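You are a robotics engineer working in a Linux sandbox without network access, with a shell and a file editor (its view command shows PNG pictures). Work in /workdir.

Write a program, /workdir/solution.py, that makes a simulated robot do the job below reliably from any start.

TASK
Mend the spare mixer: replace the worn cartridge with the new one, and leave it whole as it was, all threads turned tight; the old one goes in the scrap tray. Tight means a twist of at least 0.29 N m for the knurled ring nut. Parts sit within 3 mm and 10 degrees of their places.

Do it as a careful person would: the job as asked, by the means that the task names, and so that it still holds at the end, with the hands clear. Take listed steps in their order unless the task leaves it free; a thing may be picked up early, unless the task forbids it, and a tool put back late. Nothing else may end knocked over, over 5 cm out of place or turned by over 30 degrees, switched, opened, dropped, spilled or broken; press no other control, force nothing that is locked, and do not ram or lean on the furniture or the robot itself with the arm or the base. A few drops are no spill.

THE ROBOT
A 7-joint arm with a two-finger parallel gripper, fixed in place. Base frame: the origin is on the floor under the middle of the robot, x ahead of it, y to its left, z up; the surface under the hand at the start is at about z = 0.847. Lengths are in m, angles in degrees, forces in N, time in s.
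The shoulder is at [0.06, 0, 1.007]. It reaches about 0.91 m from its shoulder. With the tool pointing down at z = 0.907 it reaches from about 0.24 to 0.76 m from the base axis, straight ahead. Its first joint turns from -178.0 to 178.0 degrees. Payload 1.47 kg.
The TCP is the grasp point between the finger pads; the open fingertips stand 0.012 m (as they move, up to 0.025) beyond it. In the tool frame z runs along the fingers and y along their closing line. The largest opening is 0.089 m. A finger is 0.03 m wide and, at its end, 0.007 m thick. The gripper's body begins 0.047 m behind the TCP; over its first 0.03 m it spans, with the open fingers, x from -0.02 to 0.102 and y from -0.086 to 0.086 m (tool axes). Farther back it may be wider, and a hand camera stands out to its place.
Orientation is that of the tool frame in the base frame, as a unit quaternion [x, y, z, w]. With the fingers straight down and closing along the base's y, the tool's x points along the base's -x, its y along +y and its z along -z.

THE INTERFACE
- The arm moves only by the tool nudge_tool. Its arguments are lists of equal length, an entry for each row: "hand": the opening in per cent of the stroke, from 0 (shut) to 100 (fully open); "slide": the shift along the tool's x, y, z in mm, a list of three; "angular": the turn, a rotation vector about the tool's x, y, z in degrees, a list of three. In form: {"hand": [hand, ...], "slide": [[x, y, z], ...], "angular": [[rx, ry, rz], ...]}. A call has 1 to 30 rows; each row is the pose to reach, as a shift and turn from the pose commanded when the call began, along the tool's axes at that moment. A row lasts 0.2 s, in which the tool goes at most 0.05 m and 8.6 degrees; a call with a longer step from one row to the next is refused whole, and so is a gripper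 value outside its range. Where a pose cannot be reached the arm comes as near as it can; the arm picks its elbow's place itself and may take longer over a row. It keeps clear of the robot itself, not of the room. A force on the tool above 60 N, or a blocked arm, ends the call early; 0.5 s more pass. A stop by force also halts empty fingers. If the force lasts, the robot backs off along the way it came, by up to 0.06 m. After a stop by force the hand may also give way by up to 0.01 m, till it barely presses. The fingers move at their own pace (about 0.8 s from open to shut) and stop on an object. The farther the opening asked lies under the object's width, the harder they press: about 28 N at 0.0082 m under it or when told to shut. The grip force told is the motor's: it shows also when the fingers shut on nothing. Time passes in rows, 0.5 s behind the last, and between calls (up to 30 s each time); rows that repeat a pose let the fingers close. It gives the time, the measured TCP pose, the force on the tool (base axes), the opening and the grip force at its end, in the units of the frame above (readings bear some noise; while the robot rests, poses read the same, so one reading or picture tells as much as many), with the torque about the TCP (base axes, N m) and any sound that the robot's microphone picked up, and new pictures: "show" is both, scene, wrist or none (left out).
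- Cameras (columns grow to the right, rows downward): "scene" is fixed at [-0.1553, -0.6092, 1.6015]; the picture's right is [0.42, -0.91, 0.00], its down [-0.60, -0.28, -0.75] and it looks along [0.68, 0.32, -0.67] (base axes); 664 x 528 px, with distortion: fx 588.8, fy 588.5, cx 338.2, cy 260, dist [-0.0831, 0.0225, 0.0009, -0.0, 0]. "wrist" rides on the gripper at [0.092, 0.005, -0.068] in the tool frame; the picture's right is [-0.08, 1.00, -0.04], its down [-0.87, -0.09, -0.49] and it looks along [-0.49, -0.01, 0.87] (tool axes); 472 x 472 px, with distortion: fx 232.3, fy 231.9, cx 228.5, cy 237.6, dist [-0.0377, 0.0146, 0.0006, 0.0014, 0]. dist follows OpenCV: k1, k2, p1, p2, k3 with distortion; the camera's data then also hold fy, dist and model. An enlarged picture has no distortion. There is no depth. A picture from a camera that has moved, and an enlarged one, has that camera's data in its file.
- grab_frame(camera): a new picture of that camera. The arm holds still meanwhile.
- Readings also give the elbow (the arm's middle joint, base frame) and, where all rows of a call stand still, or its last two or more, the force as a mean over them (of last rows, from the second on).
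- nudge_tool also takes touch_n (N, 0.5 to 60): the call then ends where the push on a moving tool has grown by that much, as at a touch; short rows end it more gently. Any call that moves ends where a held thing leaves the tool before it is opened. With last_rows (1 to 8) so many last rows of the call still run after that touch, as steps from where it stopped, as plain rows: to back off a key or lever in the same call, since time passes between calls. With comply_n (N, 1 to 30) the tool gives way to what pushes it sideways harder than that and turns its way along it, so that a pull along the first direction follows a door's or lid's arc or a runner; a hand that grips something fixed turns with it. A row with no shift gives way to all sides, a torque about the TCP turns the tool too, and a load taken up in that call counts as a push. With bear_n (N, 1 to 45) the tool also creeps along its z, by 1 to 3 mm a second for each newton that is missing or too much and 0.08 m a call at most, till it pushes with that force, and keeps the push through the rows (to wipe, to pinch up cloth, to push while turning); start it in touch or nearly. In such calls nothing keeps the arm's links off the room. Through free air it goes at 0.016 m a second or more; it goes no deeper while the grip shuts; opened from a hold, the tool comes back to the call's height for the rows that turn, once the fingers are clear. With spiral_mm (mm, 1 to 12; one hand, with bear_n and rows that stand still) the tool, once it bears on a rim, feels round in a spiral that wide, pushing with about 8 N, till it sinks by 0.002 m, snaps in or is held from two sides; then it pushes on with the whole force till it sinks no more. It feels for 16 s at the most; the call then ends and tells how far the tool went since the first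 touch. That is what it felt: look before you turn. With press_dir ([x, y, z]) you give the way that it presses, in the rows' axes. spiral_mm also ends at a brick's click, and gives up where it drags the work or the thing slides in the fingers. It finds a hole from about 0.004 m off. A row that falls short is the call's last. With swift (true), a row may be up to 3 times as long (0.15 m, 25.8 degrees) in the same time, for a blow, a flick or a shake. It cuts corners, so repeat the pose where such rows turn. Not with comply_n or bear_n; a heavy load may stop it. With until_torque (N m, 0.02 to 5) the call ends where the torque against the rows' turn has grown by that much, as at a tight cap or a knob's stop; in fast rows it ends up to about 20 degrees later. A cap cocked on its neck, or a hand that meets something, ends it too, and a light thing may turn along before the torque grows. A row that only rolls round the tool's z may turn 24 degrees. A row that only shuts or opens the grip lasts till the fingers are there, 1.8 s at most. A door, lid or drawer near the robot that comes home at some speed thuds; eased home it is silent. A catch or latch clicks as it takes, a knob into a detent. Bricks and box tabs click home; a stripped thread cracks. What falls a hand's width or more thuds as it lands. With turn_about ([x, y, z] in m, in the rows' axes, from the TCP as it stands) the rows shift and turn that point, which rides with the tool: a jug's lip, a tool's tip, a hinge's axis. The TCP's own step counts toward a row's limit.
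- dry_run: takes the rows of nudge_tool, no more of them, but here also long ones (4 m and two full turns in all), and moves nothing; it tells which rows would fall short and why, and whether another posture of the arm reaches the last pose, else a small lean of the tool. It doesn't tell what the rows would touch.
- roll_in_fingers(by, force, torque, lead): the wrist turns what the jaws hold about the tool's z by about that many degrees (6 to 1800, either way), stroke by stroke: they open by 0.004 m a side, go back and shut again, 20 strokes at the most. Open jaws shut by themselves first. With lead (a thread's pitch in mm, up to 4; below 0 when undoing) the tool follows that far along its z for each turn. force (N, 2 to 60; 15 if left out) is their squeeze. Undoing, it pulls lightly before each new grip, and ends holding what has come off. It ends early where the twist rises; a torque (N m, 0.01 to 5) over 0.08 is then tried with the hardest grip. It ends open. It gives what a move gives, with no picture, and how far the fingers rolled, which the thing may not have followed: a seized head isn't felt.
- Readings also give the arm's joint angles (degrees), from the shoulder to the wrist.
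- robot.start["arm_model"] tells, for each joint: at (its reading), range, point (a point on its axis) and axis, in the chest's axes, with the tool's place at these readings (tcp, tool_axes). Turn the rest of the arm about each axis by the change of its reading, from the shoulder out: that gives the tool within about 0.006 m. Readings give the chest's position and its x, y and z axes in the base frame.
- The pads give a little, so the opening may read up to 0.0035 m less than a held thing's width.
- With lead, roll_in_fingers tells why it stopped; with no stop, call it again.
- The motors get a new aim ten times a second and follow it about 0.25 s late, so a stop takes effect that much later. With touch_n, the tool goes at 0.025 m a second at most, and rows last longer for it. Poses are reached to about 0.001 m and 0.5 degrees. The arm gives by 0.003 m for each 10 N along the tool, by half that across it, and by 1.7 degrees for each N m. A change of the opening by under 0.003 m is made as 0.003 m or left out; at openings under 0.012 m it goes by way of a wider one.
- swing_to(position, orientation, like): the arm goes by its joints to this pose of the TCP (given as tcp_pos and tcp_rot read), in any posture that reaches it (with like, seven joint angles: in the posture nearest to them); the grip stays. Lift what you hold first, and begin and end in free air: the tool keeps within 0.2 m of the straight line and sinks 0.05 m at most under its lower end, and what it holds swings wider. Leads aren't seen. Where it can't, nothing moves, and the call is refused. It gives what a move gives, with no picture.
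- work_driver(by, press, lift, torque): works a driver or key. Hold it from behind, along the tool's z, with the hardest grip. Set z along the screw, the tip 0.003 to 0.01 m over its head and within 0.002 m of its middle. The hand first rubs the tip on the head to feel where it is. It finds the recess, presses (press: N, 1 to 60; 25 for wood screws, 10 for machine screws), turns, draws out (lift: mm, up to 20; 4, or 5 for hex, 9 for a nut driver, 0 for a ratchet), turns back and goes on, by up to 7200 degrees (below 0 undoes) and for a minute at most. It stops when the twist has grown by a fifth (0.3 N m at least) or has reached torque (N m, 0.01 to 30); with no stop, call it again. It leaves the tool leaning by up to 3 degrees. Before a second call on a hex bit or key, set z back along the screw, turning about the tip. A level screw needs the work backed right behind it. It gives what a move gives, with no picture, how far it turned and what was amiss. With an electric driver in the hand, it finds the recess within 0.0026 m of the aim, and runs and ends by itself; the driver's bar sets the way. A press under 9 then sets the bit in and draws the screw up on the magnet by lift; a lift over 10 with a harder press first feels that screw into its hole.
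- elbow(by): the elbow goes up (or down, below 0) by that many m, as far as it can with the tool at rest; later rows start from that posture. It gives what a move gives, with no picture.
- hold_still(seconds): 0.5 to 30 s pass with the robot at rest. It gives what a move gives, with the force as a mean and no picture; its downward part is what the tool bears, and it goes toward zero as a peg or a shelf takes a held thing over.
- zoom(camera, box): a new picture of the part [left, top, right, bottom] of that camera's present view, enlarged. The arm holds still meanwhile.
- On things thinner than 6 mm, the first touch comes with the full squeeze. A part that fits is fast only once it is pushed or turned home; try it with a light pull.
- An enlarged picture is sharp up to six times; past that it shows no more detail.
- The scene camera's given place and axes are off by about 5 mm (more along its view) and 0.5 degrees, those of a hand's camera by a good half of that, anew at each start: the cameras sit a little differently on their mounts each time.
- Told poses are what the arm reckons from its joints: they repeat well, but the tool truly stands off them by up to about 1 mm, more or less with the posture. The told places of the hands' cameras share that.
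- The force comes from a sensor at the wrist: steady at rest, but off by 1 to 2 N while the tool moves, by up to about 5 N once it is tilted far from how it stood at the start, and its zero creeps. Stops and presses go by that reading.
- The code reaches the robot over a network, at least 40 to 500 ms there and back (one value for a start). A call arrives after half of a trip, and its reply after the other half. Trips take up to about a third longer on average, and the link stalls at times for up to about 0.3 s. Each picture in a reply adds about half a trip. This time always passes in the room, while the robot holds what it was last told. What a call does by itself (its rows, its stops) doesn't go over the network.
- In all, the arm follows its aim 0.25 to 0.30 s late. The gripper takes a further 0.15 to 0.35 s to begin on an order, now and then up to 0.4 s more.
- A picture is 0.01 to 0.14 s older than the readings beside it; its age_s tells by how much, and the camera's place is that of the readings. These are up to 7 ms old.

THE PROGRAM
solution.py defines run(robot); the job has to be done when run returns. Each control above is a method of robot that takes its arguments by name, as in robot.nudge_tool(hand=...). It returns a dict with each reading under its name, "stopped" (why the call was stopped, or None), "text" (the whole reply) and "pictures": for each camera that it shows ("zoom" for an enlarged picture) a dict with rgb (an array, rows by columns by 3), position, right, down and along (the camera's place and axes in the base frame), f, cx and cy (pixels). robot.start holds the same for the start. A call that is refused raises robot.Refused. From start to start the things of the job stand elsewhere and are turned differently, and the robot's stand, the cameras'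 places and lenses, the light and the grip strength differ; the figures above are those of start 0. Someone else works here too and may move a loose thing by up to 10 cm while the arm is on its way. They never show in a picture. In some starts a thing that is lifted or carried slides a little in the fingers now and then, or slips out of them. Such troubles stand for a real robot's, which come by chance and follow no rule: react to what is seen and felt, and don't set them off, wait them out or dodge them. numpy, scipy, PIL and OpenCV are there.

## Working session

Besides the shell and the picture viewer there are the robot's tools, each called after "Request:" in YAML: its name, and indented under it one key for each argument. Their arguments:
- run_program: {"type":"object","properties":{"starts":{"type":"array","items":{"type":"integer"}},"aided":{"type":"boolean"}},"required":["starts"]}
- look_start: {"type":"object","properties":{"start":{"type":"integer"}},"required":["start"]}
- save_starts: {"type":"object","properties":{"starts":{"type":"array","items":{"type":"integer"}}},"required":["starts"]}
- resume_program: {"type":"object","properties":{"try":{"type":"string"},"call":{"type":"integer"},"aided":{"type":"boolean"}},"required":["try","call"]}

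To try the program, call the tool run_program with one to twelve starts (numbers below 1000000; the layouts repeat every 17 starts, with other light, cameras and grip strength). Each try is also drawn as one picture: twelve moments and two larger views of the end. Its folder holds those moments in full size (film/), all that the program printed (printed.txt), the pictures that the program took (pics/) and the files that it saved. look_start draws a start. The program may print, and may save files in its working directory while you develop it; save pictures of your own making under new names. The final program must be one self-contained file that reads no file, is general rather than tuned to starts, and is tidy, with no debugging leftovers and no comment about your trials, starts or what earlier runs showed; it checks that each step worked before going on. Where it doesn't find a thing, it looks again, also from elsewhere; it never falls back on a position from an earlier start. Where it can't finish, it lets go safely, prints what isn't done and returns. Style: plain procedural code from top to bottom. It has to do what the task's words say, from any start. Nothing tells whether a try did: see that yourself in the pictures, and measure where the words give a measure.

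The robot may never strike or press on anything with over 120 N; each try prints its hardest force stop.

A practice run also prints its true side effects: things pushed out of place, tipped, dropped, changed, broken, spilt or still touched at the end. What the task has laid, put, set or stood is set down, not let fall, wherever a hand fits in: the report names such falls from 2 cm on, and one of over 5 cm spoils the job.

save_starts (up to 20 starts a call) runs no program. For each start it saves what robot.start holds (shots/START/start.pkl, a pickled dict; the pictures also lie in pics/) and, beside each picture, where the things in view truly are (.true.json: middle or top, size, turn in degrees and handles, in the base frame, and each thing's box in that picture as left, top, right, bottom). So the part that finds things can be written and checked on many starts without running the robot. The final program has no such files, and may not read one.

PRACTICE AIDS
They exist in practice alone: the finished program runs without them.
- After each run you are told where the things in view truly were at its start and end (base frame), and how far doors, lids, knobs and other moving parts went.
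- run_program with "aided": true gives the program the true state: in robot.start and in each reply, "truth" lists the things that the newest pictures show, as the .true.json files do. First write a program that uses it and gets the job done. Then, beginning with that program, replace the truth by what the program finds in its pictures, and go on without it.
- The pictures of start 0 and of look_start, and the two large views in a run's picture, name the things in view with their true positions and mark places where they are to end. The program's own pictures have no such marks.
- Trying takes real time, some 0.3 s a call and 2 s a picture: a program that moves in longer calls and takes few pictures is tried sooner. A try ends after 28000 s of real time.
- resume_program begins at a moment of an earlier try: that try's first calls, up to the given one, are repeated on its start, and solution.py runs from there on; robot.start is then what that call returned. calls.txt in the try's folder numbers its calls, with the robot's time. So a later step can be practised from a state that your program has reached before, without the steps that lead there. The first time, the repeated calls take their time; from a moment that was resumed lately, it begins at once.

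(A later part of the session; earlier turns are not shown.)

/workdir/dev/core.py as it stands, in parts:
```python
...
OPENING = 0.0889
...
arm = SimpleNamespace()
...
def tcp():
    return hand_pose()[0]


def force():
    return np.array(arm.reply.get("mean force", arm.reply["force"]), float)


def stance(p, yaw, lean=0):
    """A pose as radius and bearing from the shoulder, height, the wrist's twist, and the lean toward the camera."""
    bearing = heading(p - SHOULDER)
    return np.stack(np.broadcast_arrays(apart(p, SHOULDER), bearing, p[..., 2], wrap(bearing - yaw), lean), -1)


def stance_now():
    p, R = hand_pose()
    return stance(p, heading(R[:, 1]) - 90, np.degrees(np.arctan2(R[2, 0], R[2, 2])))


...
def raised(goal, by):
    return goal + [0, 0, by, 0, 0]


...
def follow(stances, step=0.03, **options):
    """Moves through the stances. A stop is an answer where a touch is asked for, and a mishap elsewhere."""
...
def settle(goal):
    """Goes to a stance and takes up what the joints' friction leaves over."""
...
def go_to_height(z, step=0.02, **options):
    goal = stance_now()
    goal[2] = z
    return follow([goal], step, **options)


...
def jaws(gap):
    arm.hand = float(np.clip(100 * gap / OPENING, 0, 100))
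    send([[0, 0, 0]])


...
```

```bash
cd /workdir && sed -n 960,1400p dev/core.py
```

```text
        angles = np.array([a for a in range(0, 360, 15) if not lever or abs(unit(a)[1]) < 0.6])
        costs = awkwardness(stance(level(STEM_TOP), yaw_of(site.stand) + angles), span + 0.02)
        costs = (costs - costs.min()) * (lean == 0 and body["name"] != "nut")
        return [(placed(body, part.shoulder * UP), yaw_of(body) + a, span, cost) for a, cost in zip(angles, costs)]
    if axis[2] < -0.7:
        return [(placed(body, 19 * UP), yaw_of(body) + a, 2 * radius, 0) for a in range(90, 450, 180 if lever else 30)]
    sink, found = min(radius + 0.001, 0.016) * UP, []
    drawn_back = (length - 0.018) ** 2 / 0.44 * UP      # the fingertips, at an opening of the part's length
    for yaw in heading(axis) + np.array([0, 180]):
        for aside in grid((0.007, 0.007), (0.008, 0.008), (0, 1)) @ turn("z", -yaw):
            found.append((placed(body, part.waist * UP) - sink + aside, yaw, 2 * radius, 50 * np.linalg.norm(aside)))
        for aside in (0, 0.007, -0.007):
            point = middle_of(body) - sink - drawn_back + (aside + 0.0002 * lean) * unit(yaw + 90)
            found.append((point, yaw + 90, length, 0.2 + 50 * abs(aside)))
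            if part.shape is CARTRIDGE and not lean:
                found.append((placed(body, part.top * UP) - sink + aside * unit(yaw + 90), yaw, STEM_WIDTH, 1))
    return found


def best_grip(body):
    """The stance to take a part in, its width there, and which of its own axes is to be up when it is put down.

    A hand that leans back reaches farther. One that leans toward its camera can tip the part by a quarter turn.
    """
    tolls = {0: 0} if on_mixer(body["p"]) else {0: 0, 30: 5, -28: 6} if standing(body) else {0: 0, 30: 1, -28: 1}
    grips = []
    for lean, toll in tolls.items():
        for point, yaw, span, cost in holds(body, lean):
            tips = point + (0.002 + 0.015 * abs(unit(lean)[1])) * UP
            goal = stance(tips + TIPS * turn("ZY", [yaw, -lean])[:, 2], yaw, lean)
            way, gap = np.array([goal, raised(goal, 0.05)]), span + 0.02
            cost += awkwardness(way, gap).max() if on_mixer(point) else strain(way).max() + crowding(goal, gap)
            cost += 3 * sum(np.allclose([*goal, span], old, 0, [0.04, 5, 0.02, 20, 1, 0.002]) for old in site.balked)
            up = body["R"].T @ (unit(yaw) if lean < 0 and (unit(yaw) - UP) @ body["R"][:, 2] > 0.5 else UP)
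            grips.append((cost + toll - 3 * up[2], goal, span, up))
    return min(grips, key=lambda grip: grip[0])[1:]


def clear_spout():
    """Lifts the held part off the ground. If it reaches under the spout, it is first drawn out sideways."""
    p, R = hand_pose()
    along, aside, _ = site.stand["R"].T
    aside = aside * np.sign((p - level(0)) @ aside)
    corners = np.vstack(pieces(carried(arm.load, p, R))) - level(0)
    depth = 0.018 - (corners @ aside).min()
    if depth > 0 and (corners @ along).max() > 0.02 and (corners @ along).min() < 0.125:
        p = p + 0.003 * UP
        creep(stance(np.array([p, p + depth * aside]), heading(R[:, 1]) - 90, stance_now()[4]))
    go_to_height(p[2] + 0.03, 0.01)


def grasp(name):
    """Lifts a part from where it is, and tells whether it now hangs upright and straight in the fingers."""
    body = site.parts.pop(name)
    goal, span, up = best_grip(body)
    site.parts[name] = body
    over = raised(goal, np.vstack(pieces(body))[:, 2].max() + TIPS + 0.016 - goal[2])
    site.balked.append([*goal, span])
    jaws(span + 0.02)
    travel(over)
    lower_to(over)
    lower_to(goal)
    zero = force_at_rest()
    shut_on(span)
    p, R = hand_pose()
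    arm.load = dict(carried(site.parts.pop(name), -R.T @ p, R.T), up=up)
    arm.load["p"][1] -= middle_of(arm.load)[1]
    if not on_mixer(body["p"]):
        clear_spout()
    elif not pull(p[2] + PARTS[name].entry / 1000 + 0.004, zero):
        ease(zero)
        let_go()
        raise Mishap(f"the {name} does not come off")
    rise()
    site.balked.clear()
    return standing(body) and goal[4] == 0


def pick(name):
    """Takes a part up. One that has fallen over, or is hard to get at, is first stood on a free spot."""
    for _ in range(5):
        if on_mixer(find(name)["p"]) and name == "nut":
            unscrew()
        if grasp(name):
            return
        set_aside()
    raise Mishap(f"the {name} does not stand up")


def weigh_up():
    """Sees how the part sits in the fingers."""
    p, R = hand_pose()
    view = close_view(p - 0.012 * R[:, 2], 0.048)
    view = dict(view, eye=R.T @ (view["eye"] - p), axes=R.T @ view["axes"])
    poses = [carried(arm.load, 0, turn("y", pitch)) for pitch in (0, 6, -6, 12, -12, 20, -20)]
    poses = poses[:1] + match([view], poses, grid((0.014, 0.0007), (0, 1), (0.014, 0.0007)), 0.0005)[:2]
    fits = [refine([view], pose, [0.003, 0.0005, 0.003, 0.005, 0.05, 0.02], 0.002) for pose in poses]
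    best = max(fits, key=lambda fit: fit["score"])
    if best["score"] > 0.5:
        arm.load = dict(best, p=best["p"] - middle_of(best) * [0, 1, 0])
    return best["score"] > 0.5


def holding_at(floor, yaws):
    """The stances in which the held part rests on a point, the right way up."""
    up = arm.load["R"] @ arm.load["up"]
    lean = np.clip(np.degrees(np.arctan2(up[0], up[2])), -28, 68)
    foot = [*(turn("y", -lean) @ middle_of(arm.load))[:2], -hang(lean)]
    return stance(floor - turn("z", np.reshape(yaws, (-1, 1))) @ foot, yaws, lean)


def let_go():
    site.parts[arm.load["name"]] = carried(arm.load, *hand_pose())
    arm.load = None
    jaws(arm.reply["finger_gap"] + 0.02)


def set_down(floor, yaw):
    """Lowers the held part onto a point till it touches, lets go and draws the fingers back."""
    travel(raised(holding_at(floor, yaw)[0], 0.035))
    weigh_up()
    near = raised(holding_at(floor, yaw)[0], 0.008)
    if follow([near], 0.005, touch_n=5):
        if weigh_up() and tcp()[2] > holding_at(floor, yaw)[0, 2] + 0.008:
            raise Mishap("something is in the way of the part")
    elif not follow([raised(near, -0.02)], 0.002, touch_n=3):
        raise Mishap("there is no ground under the part")
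    let_go()
    roll(0, -20)
    roll(0, -25)
    rise()


def set_aside():
    """Puts the held part on a free spot near the mixer, with room to take it up again."""
    room = cv2.distanceTransform(np.uint8(obstacles()[..., 0] == 0), cv2.DIST_L2, 5)[::3, ::3] * CELL
    spots = site.cells[::3, ::3]
    usable = (room > 0.03) & (apart(spots, site.stand["p"]) < 0.4) & (abs(apart(spots, SHOULDER) - 0.5) < 0.15)
    spots, room, choices = spots[usable], room[usable], []
    if not len(spots):
        raise Mishap("there is no free spot on the table")
    plain = arm.load["R"][2, 2] > 0.9
    toll = apart(spots, site.stand["p"]) + 4 * np.maximum((0.065 if plain else 0.13) - room, 0)
    for twist in range(-90, 91, 30) if plain else (-100, -70, 70, 100):
        yaws = heading(spots - SHOULDER) - twist
        cost = awkwardness(holding_at(spots, yaws), 0.07) + toll
        for lean in () if plain else (0, -28):
            cost += awkwardness(stance(spots + 0.03 * UP, yaws + heading(arm.load["R"][:, 2]), lean), 0.07)
        choices.append((cost.min(), spots[cost.argmin()], yaws[cost.argmin()]))
    set_down(*min(choices, key=lambda choice: choice[0])[1:])


def over_seat():
    """The stance in which the held part would sit on the mixer, turned as it was before. The nut may face any way."""
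    foot = seated(arm.load["name"])["p"]
    if arm.load["name"] != "nut":
        return holding_at(foot, yaw_of(site.stand) - yaw_of(arm.load))[0]
    options = holding_at(foot, yaw_of(site.stand) + np.arange(0, 360, 15))
    return options[(awkwardness(options, 0.06) + 0.002 * abs(options[:, 3] - stance_now()[3])).argmin()]


def put_on():
    """Lowers the held part onto the mixer's axis, feeling its way past the rims, and lets go."""
    name = arm.load["name"]
    hover = level(112 if name == "new cartridge" else STEM_TOP)[2] + 0.008 - seated(name)["p"][2]
    travel(raised(over_seat(), hover + 0.012))
    zero = force_at_rest()
    arm.snapped = False
    for attempt in range(12):
        if not weigh_up() or arm.load["R"][2, 2] < 0.985 or abs(arm.load["p"][0]) > 0.009:
            raise Mishap(f"the {name} has shifted in the fingers")
        p, R = pose_of(over_seat())
        goal = stance(p + 0.0006 * np.sqrt(attempt) * unit(137.5 * attempt),
                      heading(R[:, 0]) + (0, 0, 3, -3)[attempt % 4], over_seat()[4])
        entry = goal[2] + PARTS[name].entry * site.stand["scale"][1] / 1000
        lower_to(raised(goal, hover))
        follow([raised(goal, -0.003)], 0.003, touch_n=5)
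        if push(entry, 12, zero):
            break
        ease(zero)
        go_to_height(goal[2] + hover + 0.005, 0.01)
    else:
        raise Mishap(f"the {name} catches on a rim")
    if name == "new cartridge":
        for twist in (3, -6, 9, -12, 16, -20, 10):
            if push(goal[2] + 0.002, 45, zero):
                break
            ease(zero)
            roll(twist, step=3)
        else:
            raise Mishap("the lug does not find its slot")
    ease(zero)
    let_go()
    site.parts[name] = seated(name)


# ---------------------------------------------------------------- the ring nut

def free_arc():
    """The widest range of the wrist's twist in which the hand clears all things round the nut."""
    twists = np.arange(-120, 121, 10)
    point = level(STEM_TOP) + TIPS * UP
    depth = intrusion(stance(point, heading(point - SHOULDER) - twists), 0.06)[:, 1]
    free = np.r_[0, depth <= max(np.percentile(depth, 25), 0.002), 0]
    starts, ends = np.flatnonzero(np.diff(free) > 0), np.flatnonzero(np.diff(free) < 0)
    widest = np.argmax(ends - starts)
    return twists[starts[widest]], twists[ends[widest] - 1]


def round_nut(twist, lift):
    """Brings the open fingers round the nut, at this twist and this far over its lowest place."""
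    point = level(NUT_TIGHT) + (TIPS + 0.001 + lift) * UP
    jaws(width("nut") + 0.014)
    roll(twist - stance_now()[3])
    lower_to(stance(point, heading(point - SHOULDER) - twist))


def unscrew():
    """Undoes the nut stroke by stroke, till a light tug lifts it."""
    low, high = free_arc()
    zero = force_at_rest()
    for turned in range(0, 3000, high - low):
        round_nut(high, min(turned / 360 * PITCH, 5) / 1000)
        shut_on(width("nut"))
        roll(-10, step=3)
        roll(low - high + 10, (low - high) / 360 * PITCH, step=20)
        before = tcp()[2]
        shift(0.004 * UP)
        free = tcp()[2] > before + 0.0025 and (force() - zero)[2] > -3
        shift(-0.004 * UP)
        if free:
            jaws(width("nut") + 0.014)
            site.parts["nut"] = seated("nut")
            return rise()
    raise Mishap("the nut does not come free")


def tighten():
    """Runs the nut down and tightens it against the wrist's torque reading; gives the torque reached, or 0."""
    low, high = free_arc()
    for _ in range(0, 2400, high - low):
        round_nut(low, 0.002)
        shut_on(width("nut"))
        if roll(high - low, 1 + (high - low) / 360 * PITCH, step=10, until_torque=0.15):
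            break
    for torque in (0.4, 0.4, 0.36, 0.33, 0.31):
        round_nut((low + high) / 2, 0.0005)
        arm.reply = arm.robot.roll_in_fingers(by=60, force=28, torque=torque, lead=PITCH)
        if "rose to the torque" in arm.reply["text"]:
            return torque
    return 0


# ---------------------------------------------------------------- the job

def wake(robot):
    """Reads the start and brings the arm into a posture with the elbow up and the wrist in mid-range."""
    vars(arm).update(robot=robot, reply=robot.start, hand=100.0, load=None, snapped=False, mount=np.zeros(6))
    p, R = hand_pose()
    camera = as_view(robot.start["pictures"]["wrist"])
    arm.camera = dict(camera, eye=R.T @ (camera["eye"] - p), axes=R.T @ camera["axes"])
    arm.high = p[2]
    vars(site).update(stand=None, parts={}, tops={}, balked=[], searched=[])
    site.scene = as_view(robot.start["pictures"]["scene"])
    site.guesses = first_guesses()
    go_to_height(min(p[2] + 0.05, ceiling(stance_now()) - 0.01))
    radius, bearing, z = stance_now()[:3]
    if not swing(np.array([radius, bearing, z, 0, 0])):
        swing(np.array([0.4, bearing, z, 0, 0]))


def take_off(name):
    pick(name)
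    set_aside()


def scrap(name):
    """Stands a part in the tray, and sees that the tray is still round it. One that is wedged in there may stay."""
    if len(site.balked) > 3 and covers(site.tray, middle_of(find(name))):
        return
    pick(name)
    spots = np.repeat(placed(site.tray, grid((20, 10), (20, 10), (0, 1)) + 4 * UP), 24, 0)
    yaws = np.resize(np.arange(0, 360, 15), len(spots))
    best = np.argmin(awkwardness(raised(holding_at(spots, yaws), 0.03), 0.04) + 5 * apart(spots, site.tray["p"]))
    set_down(spots[best], yaws[best])
    take_stock()
    if not covers(site.tray, site.parts[name]["p"]):
        raise Mishap("the tray has been moved")


def refit(name):
    """Puts a part on and presses it till it stands as low as it, or its forerunner, stood before."""
    pick(name)
    put_on()
    for _ in range(3):
        proud = feel_top(name, press=not arm.snapped) - site.tops[PARTS[name].seat]
        if abs(proud) < (0.002 if arm.snapped or name == "new cartridge" else 0.0006):
            print(f"The {name} is home, {1000 * proud:+.1f} mm off the former height.")
            return
    raise Mishap(f"the {name} does not go home")


def screw_on(name):
    pick(name)
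    put_on()
    torque = tighten()
    proud = feel_top(name) - site.tops[PARTS[name].seat]
    if not torque or proud > 0.0015:
        raise Mishap("the nut does not come down tight")
    print(f"The nut is tightened to {torque} N m, {1000 * proud:+.1f} mm off the former height.")


def back_off():
    if arm.hand == 0 and not arm.load:
        jaws(arm.reply["finger_gap"] + 0.012)
    rise()


def take_stock():
    back_off()
    survey()
    draw_map()


def empty_hand():
    """Sets aside what is held. Only if that fails is it carried up for a new look at the table."""
    if arm.load:
        try:
            rise()
            set_aside()
        except Mishap:
            take_stock()
            raise


def withdraw():
    """Takes the hand clear. What it still holds is first lowered till it touches, and let go."""
    if arm.load:
        go_to_height(level(0)[2], 0.003, touch_n=3)
        let_go()
    if site.stand:
        back_off()
    go_high()


def persist(action, *arguments):
    """Does a step and tells whether it worked. After a mishap it empties the hand, looks the table over and retries."""
    for attempt, swerve in enumerate((0, 0, 0, 8, -8, 4, -4) * 2):
        site.swerve = swerve
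        try:
            if attempt and site.stand:
                empty_hand()
                take_stock()
            action(*arguments)
            return True
        except (Mishap, arm.robot.Refused) as trouble:
            print(f"Trouble: {trouble}.")
    return False


def run(robot):
    steps = [
        ("find the mixer and the tray", find_mixer),
        ("measure the mixer", gauge_mixer),
        ("find the new cartridge", find, "new cartridge"),
        ("take off the lever", take_off, "lever"),
        ("find the mixer's axis", centre_on_shroud),
        ("take off the shroud", take_off, "shroud"),
        ("take off the nut", take_off, "nut"),
        ("put the worn cartridge in the tray", scrap, "worn cartridge"),
        ("put in the new cartridge", refit, "new cartridge"),
        ("screw on the nut", screw_on, "nut"),
        ("put on the shroud", refit, "shroud"),
        ("put on the lever", refit, "lever"),
    ]
    wake(robot)
    while steps and persist(*steps[0][1:]):
        steps.pop(0)
    persist(empty_hand)
    persist(withdraw)
    print(f"Not done: {', '.join(step[0] for step in steps)}." if steps else "The mixer is mended.")
```

```bash
cd /workdir && awk '{print}' runs/023_start150/calls.txt | sed -n 75,125p | cut -c1-260; grep -l "passed its limit" runs/*/printed.txt; grep -h "passed its limit" runs/*/printed.txt | cut -c1-220
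```

```text
75 159.7 s nudge_tool
76 161.6 s nudge_tool
77 162.8 s nudge_tool
78 164.0 s nudge_tool
79 167.2 s nudge_tool
80 167.9 s nudge_tool
81 168.7 s nudge_tool
82 169.5 s nudge_tool
83 171.4 s nudge_tool
84 172.6 s nudge_tool
85 173.8 s nudge_tool
86 175.8 s nudge_tool
87 177.2 s nudge_tool
88 179.6 s nudge_tool
89 180.4 s nudge_tool
90 181.2 s nudge_tool
91 181.9 s nudge_tool
92 182.7 s nudge_tool
93 183.9 s nudge_tool
94 187.9 s nudge_tool
95 188.8 s nudge_tool
96 191.1 s nudge_tool
97 192.3 s nudge_tool
98 193.4 s nudge_tool
99 194.2 s nudge_tool
100 195.1 s nudge_tool
101 197.2 s nudge_tool
102 198.0 s nudge_tool
103 199.2 s nudge_tool
104 200.9 s nudge_tool
105 202.3 s nudge_tool
106 203.4 s nudge_tool
107 204.6 s nudge_tool
108 205.8 s nudge_tool
109 207.0 s nudge_tool
110 209.0 s nudge_tool
111 212.8 s nudge_tool
112 212.8 s zoom
113 214.9 s nudge_tool
114 216.9 s nudge_tool
115 218.1 s nudge_tool
116 218.8 s nudge_tool
117 219.6 s nudge_tool
118 220.8 s nudge_tool
119 221.6 s nudge_tool
120 223.0 s nudge_tool
121 226.9 s nudge_tool
122 227.9 s nudge_tool
123 228.7 s nudge_tool
124 229.5 s nudge_tool
125 230.3 s nudge_tool
runs/011_start24/printed.txt
runs/011_start26/printed.txt
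runs/012_start24/printed.txt
runs/018_start110/printed.txt
runs/022_start118/printed.txt
runs/023_start150/printed.txt
!!         t304 p[624.8, -395.7, 775.9] y-46.3 F[-12.3, 9.0, 37.7] Mz0.0 gap15.5 g28 stops so far: 2, the hardest at 60 N | stopped in row 4: the force on the tool passed its limit at 60 N (the readings are from after th
!!         t498 p[626.5, -397.7, 749.0] y-45.8 F[1.4, -0.9, 0.2] Mz0.01 gap39.9 g28 stops so far: 3, the hardest at 60 N | stopped in row 3: the force on the tool passed its limit at 60 N (the readings are from after the
!!         t594 p[641.4, -341.6, 796.3] y-41.2 F[0.3, -1.7, -1.0] Mz0.13 gap44.0 g28 stops so far: 1, the hardest at 60 N | stopped in row 3: the force on the tool passed its limit at 60 N (the readings are from after th
Stopped: stopped in row 19: the force on the tool passed its limit at 95 N (the readings are from after the stop); the commanded pose is now the measured one. Not done: find the new cartridge, take off the lever, find th
  ! stopped in row 8: the force on the tool passed its limit at 60 N (the readings are from af t456 p[ 357.9 -233.1  777.1] w82 l0 F[-0.6  2.4 14. ] g77.2 j-94
Trouble: stopped in row 8: the force on the tool passed its limit at 60 N (the readings are from after the stop); the commanded pose is now the measured one.
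 ! stopped in row 4: the force on the tool passed its limit at 79 N (the readings are from af t643 p[ 448.4 -349.1  628.8] w3 l27 F[-3.9  3.9  0.7] g21.6 j25
Trouble: stopped in row 4: the force on the tool passed its limit at 79 N (the readings are from after the stop); the commanded pose is now the measured one.
 ! stopped in row 5: the force on the tool passed its limit at 77 N (the readings are from af t644 p[ 448.4 -348.7  629.2] w3 l26 F[ 1.2 -5.   0. ] g21.6 j22
Trouble: stopped in row 5: the force on the tool passed its limit at 77 N (the readings are from after the stop); the commanded pose is now the measured one.
 ! stopped in row 4: the force on the tool passed its limit at 76 N (the readings are from af t646 p[ 447.8 -348.6  630. ] w3 l23 F[ 3.   0.7 -4.7] g21.6 j18
Trouble: stopped in row 4: the force on the tool passed its limit at 76 N (the readings are from after the stop); the commanded pose is now the measured one.
 ! stopped in row 5: the force on the tool passed its limit at 78 N (the readings are from af t648 p[ 447.3 -348.3  630.8] w3 l22 F[ 4.5 -1.  -3.8] g21.6 j14
Trouble: stopped in row 5: the force on the tool passed its limit at 78 N (the readings are from after the stop); the commanded pose is now the measured one.
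 ! stopped in row 4: the force on the tool passed its limit at 76 N (the readings are from af t649 p[ 447.2 -348.   631.6] w3 l20 F[ 4.3  1.9 -2.7] g21.6 j10
Trouble: stopped in row 4: the force on the tool passed its limit at 76 N (the readings are from after the stop); the commanded pose is now the measured one.
 ! stopped in row 4: the force on the tool passed its limit at 72 N (the readings are from af t651 p[ 447.  -347.9  632.1] w4 l19 F[ 1.6 -6.4 -8.2] g21.6 j6
Trouble: stopped in row 4: the force on the tool passed its limit at 72 N (the readings are from after the stop); the commanded pose is now the measured one.
 ! stopped in row 4: the force on the tool passed its limit at 73 N (the readings are from af t652 p[ 447.1 -347.6  632.8] w4 l17 F[ 4.   1.2 -2.9] g21.6 j-0
Trouble: stopped in row 4: the force on the tool passed its limit at 73 N (the readings are from after the stop); the commanded pose is now the measured one.
 ! stopped in row 4: the force on the tool passed its limit at 72 N (the readings are from af t654 p[ 446.9 -347.5  633.4] w4 l16 F[ 5.5 -0.6 -5.2] g21.6 j-4
Trouble: stopped in row 4: the force on the tool passed its limit at 72 N (the readings are from after the stop); the commanded pose is now the measured one.
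 ! stopped in row 4: the force on the tool passed its limit at 74 N (the readings are from af t656 p[ 446.3 -347.4  634.2] w4 l14 F[ 3.4 -3.5 -8. ] g21.6 j-9
Trouble: stopped in row 4: the force on the tool passed its limit at 74 N (the readings are from after the stop); the commanded pose is now the measured one.
 ! stopped in row 4: the force on the tool passed its limit at 75 N (the readings are from af t657 p[ 446.3 -347.2  634.6] w4 l12 F[ 5.7 -2.6 -6.7] g21.6 j-11
Trouble: stopped in row 4: the force on the tool passed its limit at 75 N (the readings are from after the stop); the commanded pose is now the measured one.
 ! stopped in row 4: the force on the tool passed its limit at 73 N (the readings are from af t659 p[ 446.1 -347.1  635.1] w4 l11 F[ 5.8 -2.6 -5.9] g21.6 j-13
Trouble: stopped in row 4: the force on the tool passed its limit at 73 N (the readings are from after the stop); the commanded pose is now the measured one.
 ! stopped in row 4: the force on the tool passed its limit at 79 N (the readings are from af t660 p[ 445.9 -346.8  636.2] w4 l10 F[ 4.8 -2.6 -6.5] g21.6 j-14
Trouble: stopped in row 4: the force on the tool passed its limit at 79 N (the readings are from after the stop); the commanded pose is now the measured one.
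 ! stopped in row 4: the force on the tool passed its limit at 77 N (the readings are from af t662 p[ 445.8 -346.7  636.7] w4 l8 F[ 4.3 -3.2 -5.4] g21.6 j-15
Trouble: stopped in row 4: the force on the tool passed its limit at 77 N (the readings are from after the stop); the commanded pose is now the measured one.
 ! stopped in row 4: the force on the tool passed its limit at 73 N (the readings are from af t664 p[ 445.6 -346.5  637. ] w4 l7 F[ 4.8 -2.  -5.8] g21.6 j-16
Trouble: stopped in row 4: the force on the tool passed its limit at 73 N (the readings are from after the stop); the commanded pose is now the measured one.
 ! stopped in row 4: the force on the tool passed its limit at 78 N (the readings are from af t665 p[ 445.8 -346.4  637.7] w4 l5 F[ 3.1 -1.7 -2.2] g21.6 j-17
Trouble: stopped in row 4: the force on the tool passed its limit at 78 N (the readings are from after the stop); the commanded pose is now the measured one.
 ! stopped in row 5: the force on the tool passed its limit at 76 N (the readings are from af t667 p[ 445.7 -346.3  638.1] w4 l4 F[ 4.7 -2.2 -4.4] g21.6 j-18
Trouble: stopped in row 5: the force on the tool passed its limit at 76 N (the readings are from after the stop); the commanded pose is now the measured one.
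 ! stopped in row 4: the force on the tool passed its limit at 75 N (the readings are from af t668 p[ 445.3 -346.1  639. ] w4 l3 F[ 4.4 -1.  -4.1] g21.6 j-18
Trouble: stopped in row 4: the force on the tool passed its limit at 75 N (the readings are from after the stop); the commanded pose is now the measured one.
 ! stopped in row 4: the force on the tool passed its limit at 76 N (the readings are from af t670 p[ 445.  -345.8  640. ] w4 l3 F[ 3.2 -0.9 -1.6] g21.6 j-18
Trouble: stopped in row 4: the force on the tool passed its limit at 76 N (the readings are from after the stop); the commanded pose is now the measured one.
 ! stopped in row 4: the force on the tool passed its limit at 78 N (the readings are from af t672 p[ 444.2 -345.   642. ] w4 l2 F[-0.1  1.3  2.8] g21.6 j-17
Trouble: stopped in row 4: the force on the tool passed its limit at 78 N (the readings are from after the stop); the commanded pose is now the measured one.
 ! stopped in row 5: the force on the tool passed its limit at 78 N (the readings are from af t673 p[ 443.7 -344.5  643.6] w4 l1 F[1.9 0.7 0.1] g21.6 j-18
Trouble: stopped in row 5: the force on the tool passed its limit at 78 N (the readings are from after the stop); the commanded pose is now the measured one.
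 ! stopped in row 4: the force on the tool passed its limit at 78 N (the readings are from af t675 p[ 443.2 -344.1  644.9] w4 l1 F[0.7 0.  1. ] g21.6 j-18
Trouble: stopped in row 4: the force on the tool passed its limit at 78 N (the readings are from after the stop); the commanded pose is now the measured one.
 ! stopped in row 4: the force on the tool passed its limit at 81 N (the readings are from af t676 p[ 442.3 -343.3  647.5] w3 l-0 F[-0.8  2.4  5.7] g21.6 j-18
Trouble: stopped in row 4: the force on the tool passed its limit at 81 N (the readings are from after the stop); the commanded pose is now the measured one.
 ! stopped in row 5: the force on the tool passed its limit at 76 N (the readings are from af t678 p[ 442.2 -343.4  648.3] w3 l-1 F[ 3.2 -1.5 -1.3] g21.6 j-18
Trouble: stopped in row 5: the force on the tool passed its limit at 76 N (the readings are from after the stop); the commanded pose is now the measured one.
 ! stopped in row 4: the force on the tool passed its limit at 73 N (the readings are from af t680 p[ 435.4 -337.1  664.7] w3 l-3 F[-8.9 12.2  0.2] g0.0 j-18
  ! stopped in row 17: the force on the tool passed its limit at 186 N (the readings are from  t188 p[ 468.2 -384.7  767.2] w4 l-0 F[-3.3  5.8 36.3] g24.7 j-21
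```

```bash
cd /workdir && ls runs/023_start150/film runs/023_start150/pics | head -80; grep -h -B0 "feel_top(shroud)" runs/02[13]*/printed.txt runs/01[5-7]*/printed.txt | cut -c1-150 | head -70
```

```text
runs/023_start150/film:
00_0s.png
01_24s.png
02_96s.png
03_126s.png
04_159s.png
05_198s.png
06_278s.png
07_344s.png
08_426s.png
09_525s.png
10_719s.png
11_830s.png

runs/023_start150/pics:
000_scene.json
000_scene.png
000_wrist.json
000_wrist.png
008_wrist.json
008_wrist.png
010_wrist.json
010_wrist.png
013_wrist.json
013_wrist.png
015_wrist.json
015_wrist.png
019_wrist.json
019_wrist.png
021_wrist.json
021_wrist.png
024_zoom.json
024_zoom.png
026_zoom.json
026_zoom.png
029_zoom.json
029_zoom.png
044_zoom.json
044_zoom.png
046_zoom.json
046_zoom.png
081_zoom.json
081_zoom.png
135_zoom.json
135_zoom.png
226_zoom.json
226_zoom.png
272_zoom.json
272_zoom.png
287_wrist.json
287_wrist.png
290_wrist.json
290_wrist.png
292_wrist.json
292_wrist.png
295_wrist.json
295_wrist.png
298_wrist.json
298_wrist.png
300_wrist.json
300_wrist.png
304_zoom.json
304_zoom.png
306_zoom.json
306_zoom.png
328_zoom.json
328_zoom.png
371_zoom.json
371_zoom.png
373_zoom.json
373_zoom.png
391_zoom.json
391_zoom.png
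460_zoom.json
460_zoom.png
462_zoom.json
462_zoom.png
480_zoom.json
480_zoom.png
509_zoom.json
 feel_top(shroud) = 0.9688 t948 p[ 491.7 -304.9 1027.4] w-6 l0 F[ 0.3  0.4 -0.4] g24.8 j-116 
--
 feel_top(shroud) = 0.9679 t1734 p[ 493.3 -303.6 1026.6] w9 l-0 F[ 0.3  0.5 -0.5] g25.6 j-5 
--
 feel_top(shroud) = 0.8891 t459 p[ 426.7 -521.4  948.1] w4 l0 F[ 0.   0.4 -0.1] g27.2 j-11 
--
 feel_top(shroud) = 0.8894 t1568 p[ 427.6 -521.7  948.8] w4 l-0 F[ 0.3 -0.3  0.6] g26.9 j146 
--
 feel_top(shroud) = 0.8672 t286 p[ 548.2 -100.8  926.5] w-13 l-0 F[-0.3 -0.1  0.2] g25.5 j-9 
--
 feel_top(shroud) = 0.7692 t483 p[ 597.3 -238.1  827.6] w-46 l0 F[ 0.3 -0.2 -0.2] g24.6 j12 
--
 feel_top(shroud) = 0.7678 t1275 p[ 597.9 -237.6  827.4] w-46 l-0 F[ 0.1 -0.4 -0.3] g25.0 j-132 
--
 feel_top(shroud) = 0.8135 t198 p[ 568.2 -274.7  872.7] w-7 l0 F[-0.6  0.5  0.1] g24.7 j-34 
--
 feel_top(shroud) = 0.8134 t1390 p[ 569.1 -274.6  872.7] w-7 l0 F[-0.3  0.2  0.7] g24.7 j-15 
--
 feel_top(shroud) = 0.8819 t200 p[ 232.5 -515.3  941.7] w6 l0 F[-0.4 -0.1  0. ] g23.6 j-15 
--
 feel_top(shroud) = 0.8821 t1686 p[ 231.9 -515.8  941. ] w6 l-0 F[ 0.   0.2 -0.2] g24.0 j19 
--
 feel_top(shroud) = 0.7429 t343 p[ 465.1 -386.3  802. ] w4 l0 F[-0.1  0.4  0.6] g23.9 j24 
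--
 feel_top(shroud) = 0.8466 t251 p[ 622.1 -318.5  906.4] w-149 l-0 F[-0.1 -0.1 -0.1] g25.0 j-29 
--
 feel_top(shroud) = 0.8468 t2916 p[ 622.3 -320.2  905.5] w-149 l-0 F[ 0.6  0.2 -0.4] g25.3 j-6 
--
 feel_top(shroud) = 0.8465 t3014 p[ 621.9 -319.9  906.4] w-149 l0 F[ 0.   0.4 -0.2] g25.6 j-7 
--
 feel_top(shroud) = 0.9519 t249 p[ 453.8 -400.  1011.8] w80 l0 F[-0.2  0.3 -0.3] g26.4 j10 
--
 feel_top(shroud) = 0.9518 t1328 p[ 453.2 -399.4 1010. ] w80 l-0 F[-0.5 -0.2 -0.7] g25.6 j26 
--
 feel_top(shroud) = 0.8897 t195 p[ 427.8 -521.1  948.9] w4 l0 F[-0.2  0.1 -0.2] g27.2 j-12 
--
 feel_top(shroud) = 0.8899 t841 p[ 427.4 -521.8  948.7] w4 l0 F[-0.6 -0.3 -0.1] g25.2 j2 
--
 feel_top(shroud) = 0.8431 t238 p[296.  622.3 902. ] w-45 l-0 F[-0.6 -0.2 -0.1] g24.8 j-20 
--
 feel_top(shroud) = 0.8430 t1412 p[296.1 621.3 901.6] w-44 l0 F[0.3 0.2 0.2] g24.8 j-14 
--
 feel_top(shroud) = 0.7698 t199 p[ 598.8 -239.7  829.1] w-31 l0 F[-0.1  0.1 -0.2] g24.3 j-30 
--
 feel_top(shroud) = 0.7702 t861 p[ 597.1 -240.5  828.7] w44 l0 F[ 1.  -0.1  0. ] g24.0 j4 
--
 feel_top(shroud) = 0.8001 t223 p[ 639.3 -338.8  859.6] w70 l0 F[-0.3  0.2 -0.9] g24.5 j-10 
--
 feel_top(shroud) = 0.8001 t1151 p[ 639.6 -340.2  859.9] w71 l-0 F[-0.1  0.8 -1.1] g23.4 j8 
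--
 feel_top(shroud) = 0.8132 t202 p[ 568.3 -273.6  872.6] w-6 l0 F[0.  0.1 0. ] g24.8 j-29 
--
 feel_top(shroud) = 0.8132 t854 p[ 568.2 -274.1  873. ] w-7 l0 F[-0.1 -0.5 -0.1] g25.2 j4 
--
 feel_top(shroud) = 0.9381 t194 p[ 579.6 -227.3  997.8] w40 l-0 F[ 0.5 -0.3  0.1] g25.2 j-4 
--
 feel_top(shroud) = 0.9382 t820 p[ 580.2 -227.4  996.9] w40 l0 F[ 0.2  0.  -0.2] g25.2 j-2 
--
 feel_top(shroud) = 0.9396 t266 p[ 527.6 -325.1  998.9] w-0 l-0 F[ 0.9 -0.3 -0.7] g26.5 j-26 
--
 feel_top(shroud) = 0.9396 t1010 p[ 527.9 -324.9  999.1] w-0 l-0 F[-0.3  1.2  0.1] g26.5 j11 
--
 feel_top(shroud) = 0.8821 t197 p[ 231.7 -515.6  941.9] w6 l0 F[-0.4  0.   0. ] g23.7 j5 
--
 feel_top(shroud) = 0.8822 t757 p[ 232.2 -515.6  941.3] w6 l0 F[-0.4 -0.1 -0.2] g23.7 j8 
--
 feel_top(shroud) = 0.7427 t189 p[ 464.2 -386.8  802. ] w4 l0 F[0.1 0.3 0.1] g24.4 j-21 
--
 feel_top(shroud) = 0.7432 t755 p[ 465.9 -385.7  802.3] w4 l0 F[0.5 0.  0.1] g23.7 j-29 
--
```

```bash
cd /workdir && cp solution.py dev/solution_023.py && cat > dev/touch1.py <<'EOF'


def run(robot):
    vars(arm).update(robot=robot, reply=robot.start, hand=100*robot.start["finger_gap"]/OPENING, load=None, snapped=False, mount=np.zeros(6))
    np.set_printoptions(precision=1, suppress=True, linewidth=200)
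    print(robot.start["text"])
    rng=np.random.default_rng(0)
    s0=stance_now(); yaw=s0[1]-s0[3]
    axis=np.array([0.4661,-0.3862,s0[2]-0.03])
    for k in range(120):
        off=np.zeros(3) if k<10 else rng.normal(0,0.0004,3)*[1,1,0]
        goal=stance(axis+off,yaw)
        if k: settle(raised(goal,0.008+rng.random()*0.002))
        st=follow([raised(goal,-0.014)],0.002,touch_n=3)
        print(k,off*1000,tcp()*1000,force(),round(arm.reply["finger_gap"]*1000,1),(st or '')[:70])
        if 'limit' in (st or ''): print(arm.reply["text"])
        go_to_height(goal[2]+0.009)
EOF
cat dev/core.py dev/touch1.py > solution.py
```

```text
(no output)
```

Request:
resume_program:
  try: "023_start150"
  call: 93
  aided: true

```text
start 150: the program crashed; ended at 409 s after 214 calls; force stops 3, the hardest at 165 N; side effects: the hand isn't clear of mixer shroud; picture: runs/024_start150/film.png
truly, at the start (base frame, m): new cartridge middle [0.303, -0.436, 0.668], turned 33.0 degrees; chrome shroud middle [0.465, -0.386, 0.73], turned -138.0 degrees; mixer lever middle [0.446, -0.366, 0.761], turned -138.0 degrees; scrap tray top [0.348, -0.575, 0.645], turned 153.0 degrees; toothpaste tube middle [0.178, -0.393, 0.717], turned 139.0 degrees; scrap tray middle [0.348, -0.575, 0.652], turned 153.0 degrees
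truly, at the end (base frame, m): new cartridge middle [0.303, -0.436, 0.668], turned 33.0 degrees; chrome shroud middle [0.466, -0.386, 0.73], turned -138.0 degrees; mixer lever middle [0.503, -0.234, 0.656], turned -86.0 degrees; worn cartridge middle [0.464, -0.385, 0.736], turned -137.0 degrees; scrap tray top [0.348, -0.575, 0.645], turned 153.0 degrees; scrap tray middle [0.348, -0.575, 0.652], turned 153.0 degrees; toothpaste tube middle [0.178, -0.393, 0.717], turned 139.0 degrees; leaflet middle [0.598, -0.705, 0.761], turned -125.0 degrees
. ] [ 466.  -386.2  767.6] [0.5 0.1 0.8] 24.4 stopped in row 8: the force on the tool changed by as much as was aske
38 [ 0.3  0.  -0. ] [ 465.8 -385.9  767.7] [ 0.5 -0.1  0.9] 24.4 stopped in row 7: the force on the tool changed by as much as was aske
39 [-0.3 -0.6  0. ] [ 466.2 -387.   767.8] [0.7 0.  0.7] 24.4 stopped in row 6: the force on the tool changed by as much as was aske
40 [-0.4 -0.4  0. ] [ 465.6 -386.6  767.7] [0.2 0.2 0.9] 23.9 stopped in row 6: the force on the tool changed by as much as was aske
41 [ 0.5 -0.   0. ] [ 469.2 -388.1  773.6] [ 2.7 -2.3  1.3] 24.4 stopped in row 7: the force on the tool changed by as much as was aske
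42 [ 0.5 -0.9  0. ] [ 466.7 -387.   767.7] [0.3 0.5 0.9] 24.4 stopped in row 6: the force on the tool changed by as much as was aske
43 [0.2 0.1 0. ] [ 470.4 -389.1  773.9] [ 3.1 -1.3  2.9] 23.9 stopped in row 8: the force on the tool passed its limit at 157 N (the
t: 397.0
tcp_pos: [0.4704, -0.3891, 0.7739]
tcp_rot: [0.917, -0.398, 0.009, 0.005]
force: [3.1, -1.3, 2.9]
moment: [0.17, 0.39, -0.02]
finger_gap: 0.0239
grasp_force: 0.0
joint angles: [-54.7, 33.1, 12.3, 106.3, -10.5, 40.5, 10.4]
elbow: [0.186, -0.1592, 1.225]
joints allow a turn about the tool's z of: [210.0, -210.0]
chest position: [0.0002, 0.0001, 1.0069]
chest axes: [[1.0, 0.0, -0.0001], [0.0, 1.0, -0.0001], [0.0001, 0.0001, 1.0]]
stops so far: 2, the hardest at 165 N
stopped in row 8: the force on the tool passed its limit at 157 N (the readings are from after the stop); the commanded pose is now the measured one
44 [-0.1 -0.8 -0. ] [ 465.5 -387.3  767.7] [0.6 0.  0.5] 24.4 stopped in row 6: the force on the tool changed by as much as was aske
45 [ 0.4 -0.1  0. ] [ 466.1 -386.7  767.4] [ 0.5 -0.1  0.5] 24.4 stopped in row 8: the force on the tool changed by as much as was aske
Traceback (most recent call last):
  File "solution.py", line 1357, in run
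    go_to_height(goal[2]+0.009)
    ~~~~~~~~~~~~^^^^^^^^^^^^^^^
  File "solution.py", line 408, in go_to_height
    return follow([goal], step, **options)
  File "solution.py", line 374, in follow
    raise Mishap(stopped)
<run_path>.Mishap: stopped in row 1: the force on the tool passed its limit at 151 N (the readings are from after the stop); the commanded pose is now the measured one
```

```bash
cd /workdir && grep -v "^\[{" runs/024_start150/printed.txt | cut -c1-150 | sed 's/the force on the tool changed by as much as was aske/TOUCH/' | head -90; ls runs/024_start150/film
```

```text
t: 183.9
tcp_pos: [0.4664, -0.386, 0.7973]
tcp_rot: [0.916, -0.401, 0.0, 0.0]
force: [0.2, 0.2, 0.2]
mean force: [0.23, 0.19, 0.27]
moment: [-0.02, 0.03, -0.01]
finger_gap: 0.0244
grasp_force: 0.0
joint angles: [-65.5, 32.1, 24.5, 105.8, -17.9, 45.8, 15.6]
elbow: [0.161, -0.17, 1.2301]
joints allow a turn about the tool's z of: [200.0, -210.0]
chest position: [0.0001, 0.0, 1.0069]
chest axes: [[1.0, 0.0, 0.0], [0.0, 1.0, 0.0], [0.0, 0.0, 1.0]]
0 [0. 0. 0.] [ 466.3 -386.1  767.5] [0.  0.6 0.7] 24.4 stopped in row 18: the force on the tool changed by as much as was ask
1 [0. 0. 0.] [ 466.6 -386.   767.2] [-4.5  1.4 22.3] 24.7 stopped in row 7: TOUCH
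2 [0. 0. 0.] [ 465.8 -386.4  767.7] [0.1 0.4 0.8] 24.4 stopped in row 6: TOUCH
3 [0. 0. 0.] [ 466.4 -386.6  767.5] [0.  0.5 0.8] 24.4 stopped in row 6: TOUCH
4 [0. 0. 0.] [ 466.  -386.1  768.7] [-0.6  0.4  0.7] 23.9 stopped in row 6: the force on the tool passed its limit at 165 N (the
t: 206.5
tcp_pos: [0.466, -0.3861, 0.7687]
tcp_rot: [0.915, -0.403, 0.002, 0.001]
force: [-0.6, 0.4, 0.7]
moment: [-0.06, -0.05, -0.01]
finger_gap: 0.0239
grasp_force: 0.0
joint angles: [-63.4, 35.0, 21.8, 106.3, -18.5, 42.1, 16.1]
elbow: [0.1708, -0.1771, 1.2191]
joints allow a turn about the tool's z of: [200.0, -210.0]
chest position: [-0.0001, 0.0002, 1.0069]
chest axes: [[1.0, 0.0, 0.0002], [0.0, 1.0, -0.0002], [-0.0002, 0.0002, 1.0]]
stops so far: 1, the hardest at 165 N
stopped in row 6: the force on the tool passed its limit at 165 N (the readings are from after the stop); the commanded pose is now the measured one
5 [0. 0. 0.] [ 466.9 -386.2  767.6] [0.3 0.1 0.4] 24.4 stopped in row 7: TOUCH
6 [0. 0. 0.] [ 465.1 -386.5  767.5] [0.2 0.5 0.6] 24.4 stopped in row 7: TOUCH
7 [0. 0. 0.] [ 466.3 -386.7  767.6] [0.3 0.3 0.7] 24.4 stopped in row 7: TOUCH
8 [0. 0. 0.] [ 466.1 -386.   767.6] [0.1 0.3 0.8] 24.4 stopped in row 7: TOUCH
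9 [0. 0. 0.] [ 465.7 -386.7  767.5] [0.1 0.3 0.8] 24.4 stopped in row 7: TOUCH
10 [-0.5 -0.2  0. ] [ 465.  -386.5  767.7] [0.1 0.4 0.8] 24.4 stopped in row 7: TOUCH
11 [-0.1 -0.5 -0. ] [ 466.  -386.8  767.7] [0.4 0.1 0.6] 24.4 stopped in row 7: TOUCH
12 [-0.1  0.2  0. ] [ 466.  -385.4  767.7] [0.  0.3 0.7] 24.4 stopped in row 7: TOUCH
13 [ 0.5 -0.3  0. ] [ 467.  -386.4  767.6] [ 0.2 -0.1  0.9] 24.4 stopped in row 7: TOUCH
14 [ 0.  -0.3 -0. ] [ 465.5 -387.3  767.7] [0.  0.4 1.1] 24.4 stopped in row 7: TOUCH
15 [ 0.1 -0.4 -0. ] [ 466.3 -386.6  767.7] [0.2 0.1 0.8] 23.9 stopped in row 7: TOUCH
16 [0.2 0.1 0. ] [ 465.8 -386.3  767.8] [0.2 0.3 0.8] 24.4 stopped in row 6: TOUCH
17 [-0.1  0.3  0. ] [ 466.6 -386.5  767.7] [0.3 0.2 0.9] 24.4 stopped in row 7: TOUCH
18 [0.6 0.5 0. ] [ 467.1 -385.1  767.7] [0.2 0.4 1.1] 24.4 stopped in row 7: TOUCH
19 [-0.1  0.6  0. ] [ 466.2 -385.5  767.7] [0.4 0.  0.7] 24.4 stopped in row 6: TOUCH
20 [ 0.5  0.1 -0. ] [ 466.6 -385.6  767.7] [0.3 0.4 1. ] 24.4 stopped in row 7: TOUCH
21 [ 0.3 -0.5  0. ] [ 466.3 -386.6  767.6] [0.3 0.4 0.8] 24.4 stopped in row 7: TOUCH
22 [ 0.3 -0.5 -0. ] [ 466.4 -386.3  767.7] [0.2 0.2 1. ] 24.4 stopped in row 6: TOUCH
23 [-0.5  0.7 -0. ] [ 466.3 -385.2  767.6] [0.2 0.3 1. ] 24.4 stopped in row 7: TOUCH
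24 [-0.1  0.6  0. ] [ 466.2 -385.5  767.6] [0.3 0.3 0.8] 24.4 stopped in row 7: TOUCH
25 [-0.9  0.   0. ] [ 465.5 -386.2  767.6] [0.3 0.3 1. ] 24.4 stopped in row 7: TOUCH
26 [-0.2  0.7 -0. ] [ 466.3 -385.8  767.4] [0.2 0.2 0.9] 24.4 stopped in row 7: TOUCH
27 [0.4 0.  0. ] [ 466.5 -386.2  767.8] [0.1 0.3 0.9] 23.9 stopped in row 7: TOUCH
28 [-0.3 -0.2 -0. ] [ 465.6 -386.2  767.7] [0.4 0.1 0.8] 24.4 stopped in row 7: TOUCH
29 [0.3 0.2 0. ] [ 466.2 -386.2  767.6] [0.3 0.2 0.7] 23.9 stopped in row 7: TOUCH
30 [ 0.7 -0.1  0. ] [ 466.3 -386.2  767.9] [0.3 0.2 0.7] 24.4 stopped in row 7: TOUCH
31 [-0.3  0.1  0. ] [ 465.9 -385.7  767.6] [0.7 0.3 0.9] 24.4 stopped in row 7: TOUCH
32 [-0.2 -0.5 -0. ] [ 465.6 -386.6  767.7] [0.4 0.  0.8] 23.9 stopped in row 7: TOUCH
33 [ 0.4 -0.1 -0. ] [ 466.8 -386.1  767.7] [0.  0.1 1.1] 23.9 stopped in row 7: TOUCH
34 [-0.5 -0.3  0. ] [ 465.9 -386.4  767.6] [0.2 0.5 1.1] 24.4 stopped in row 7: TOUCH
35 [ 0.2 -0.2  0. ] [ 466.3 -386.8  767.7] [0.3 0.4 0.9] 24.4 stopped in row 7: TOUCH
36 [ 0.1  0.3 -0. ] [ 466.  -385.7  767.8] [0.4 0.3 0.8] 24.4 stopped in row 7: TOUCH
37 [0.3 0.3 0. ] [ 466.  -386.2  767.6] [0.5 0.1 0.8] 24.4 stopped in row 8: TOUCH
38 [ 0.3  0.  -0. ] [ 465.8 -385.9  767.7] [ 0.5 -0.1  0.9] 24.4 stopped in row 7: TOUCH
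39 [-0.3 -0.6  0. ] [ 466.2 -387.   767.8] [0.7 0.  0.7] 24.4 stopped in row 6: TOUCH
40 [-0.4 -0.4  0. ] [ 465.6 -386.6  767.7] [0.2 0.2 0.9] 23.9 stopped in row 6: TOUCH
41 [ 0.5 -0.   0. ] [ 469.2 -388.1  773.6] [ 2.7 -2.3  1.3] 24.4 stopped in row 7: TOUCH
42 [ 0.5 -0.9  0. ] [ 466.7 -387.   767.7] [0.3 0.5 0.9] 24.4 stopped in row 6: TOUCH
43 [0.2 0.1 0. ] [ 470.4 -389.1  773.9] [ 3.1 -1.3  2.9] 23.9 stopped in row 8: the force on the tool passed its limit at 157 N (the
t: 397.0
tcp_pos: [0.4704, -0.3891, 0.7739]
tcp_rot: [0.917, -0.398, 0.009, 0.005]
force: [3.1, -1.3, 2.9]
moment: [0.17, 0.39, -0.02]
finger_gap: 0.0239
grasp_force: 0.0
joint angles: [-54.7, 33.1, 12.3, 106.3, -10.5, 40.5, 10.4]
elbow: [0.186, -0.1592, 1.225]
joints allow a turn about the tool's z of: [210.0, -210.0]
chest position: [0.0002, 0.0001, 1.0069]
chest axes: [[1.0, 0.0, -0.0001], [0.0, 1.0, -0.0001], [0.0001, 0.0001, 1.0]]
stops so far: 2, the hardest at 165 N
stopped in row 8: the force on the tool passed its limit at 157 N (the readings are from after the stop); the commanded pose is now the measured one
44 [-0.1 -0.8 -0. ] [ 465.5 -387.3  767.7] [0.6 0.  0.5] 24.4 stopped in row 6: TOUCH
45 [ 0.4 -0.1  0. ] [ 466.1 -386.7  767.4] [ 0.5 -0.1  0.5] 24.4 stopped in row 8: TOUCH
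Traceback (most recent call last):
00_0s.png
01_17s.png
02_77s.png
03_96s.png
04_118s.png
05_142s.png
06_177s.png
07_209s.png
08_245s.png
09_286s.png
10_353s.png
11_409s.png
```

View /workdir/runs/023_start150/pics/135_zoom.png

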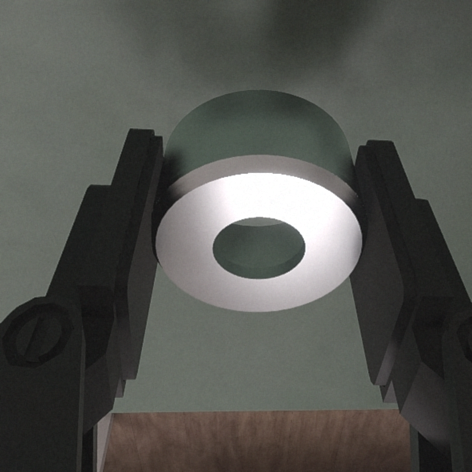

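```bash
cd /workdir && cat > dev/touch1.py <<'EOF'


def run(robot):
    import re
    vars(arm).update(robot=robot, reply=robot.start, hand=100*robot.start["finger_gap"]/OPENING, load=None, snapped=False, mount=np.zeros(6))
    np.set_printoptions(precision=1, suppress=True, linewidth=200)
    rng=np.random.default_rng(0)
    s0=stance_now(); yaw=s0[1]-s0[3]
    axis=np.array([0.4661,-0.3862,s0[2]-0.03])
    for dyaw,gap,step in [(0,24.4,2),(7.5,24.4,2),(15,24.4,2),(22.5,24.4,2),(45,24.4,2),(90,24.4,2),(0,30,2),(0,36,2),(0,21,2),(0,24.4,1),(0,24.4,2)]:
        follow([raised(stance(axis,yaw+dyaw),0.009)]); jaws(0.05); jaws(gap/1000)
        ev=[]; zs=[]
        for k in range(45):
            off=rng.normal(0,0.0003,3)*[1,1,0]
            goal=stance(axis+off,yaw+dyaw)
            try: follow([raised(goal,0.004+rng.random()*0.002)])
            except Mishap as e: ev.append(('up',re.findall(r'at (\d+) N',str(e)))); continue
            st=follow([raised(goal,-0.014)],step/1000,touch_n=3) or ''
            zs.append(tcp()[2]*1000)
            if 'limit' in st or np.linalg.norm(force())>3 or abs(tcp()[2]-0.7677)>0.001: ev.append((k,re.findall(r'at (\d+) N',st),np.round(tcp()*1000,1).tolist(),force().tolist()))
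        print(dyaw,gap,step,round(arm.reply["finger_gap"]*1000,1),'z',round(np.median(zs),1),'events',len(ev),ev)
    print(' '*3000)
EOF
cat dev/core.py dev/touch1.py > solution.py
```

```text
(no output)
```

Request:
resume_program:
  try: "023_start150"
  call: 93
  aided: true

```text
start 150: the program ran to its end; ended at 1399 s after 1023 calls; force stops 9, the hardest at 142 N; side effects: mixer shroud is still touched; picture: runs/025_start150/film.png
truly, at the start (base frame, m): new cartridge middle [0.303, -0.436, 0.668], turned 33.0 degrees; chrome shroud middle [0.465, -0.386, 0.73], turned -138.0 degrees; mixer lever middle [0.446, -0.366, 0.761], turned -138.0 degrees; scrap tray top [0.348, -0.575, 0.645], turned 153.0 degrees; toothpaste tube middle [0.178, -0.393, 0.717], turned 139.0 degrees; scrap tray middle [0.348, -0.575, 0.652], turned 153.0 degrees
truly, at the end (base frame, m): new cartridge middle [0.303, -0.436, 0.668], turned 33.0 degrees; chrome shroud middle [0.466, -0.386, 0.73], turned -134.0 degrees; mixer lever middle [0.503, -0.234, 0.656], turned -86.0 degrees; worn cartridge middle [0.464, -0.385, 0.736], turned -138.0 degrees; scrap tray top [0.348, -0.575, 0.645], turned 153.0 degrees; scrap tray middle [0.348, -0.575, 0.652], turned 153.0 degrees; toothpaste tube middle [0.178, -0.393, 0.717], turned 139.0 degrees; leaflet middle [0.598, -0.705, 0.761], turned -125.0 degrees
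```

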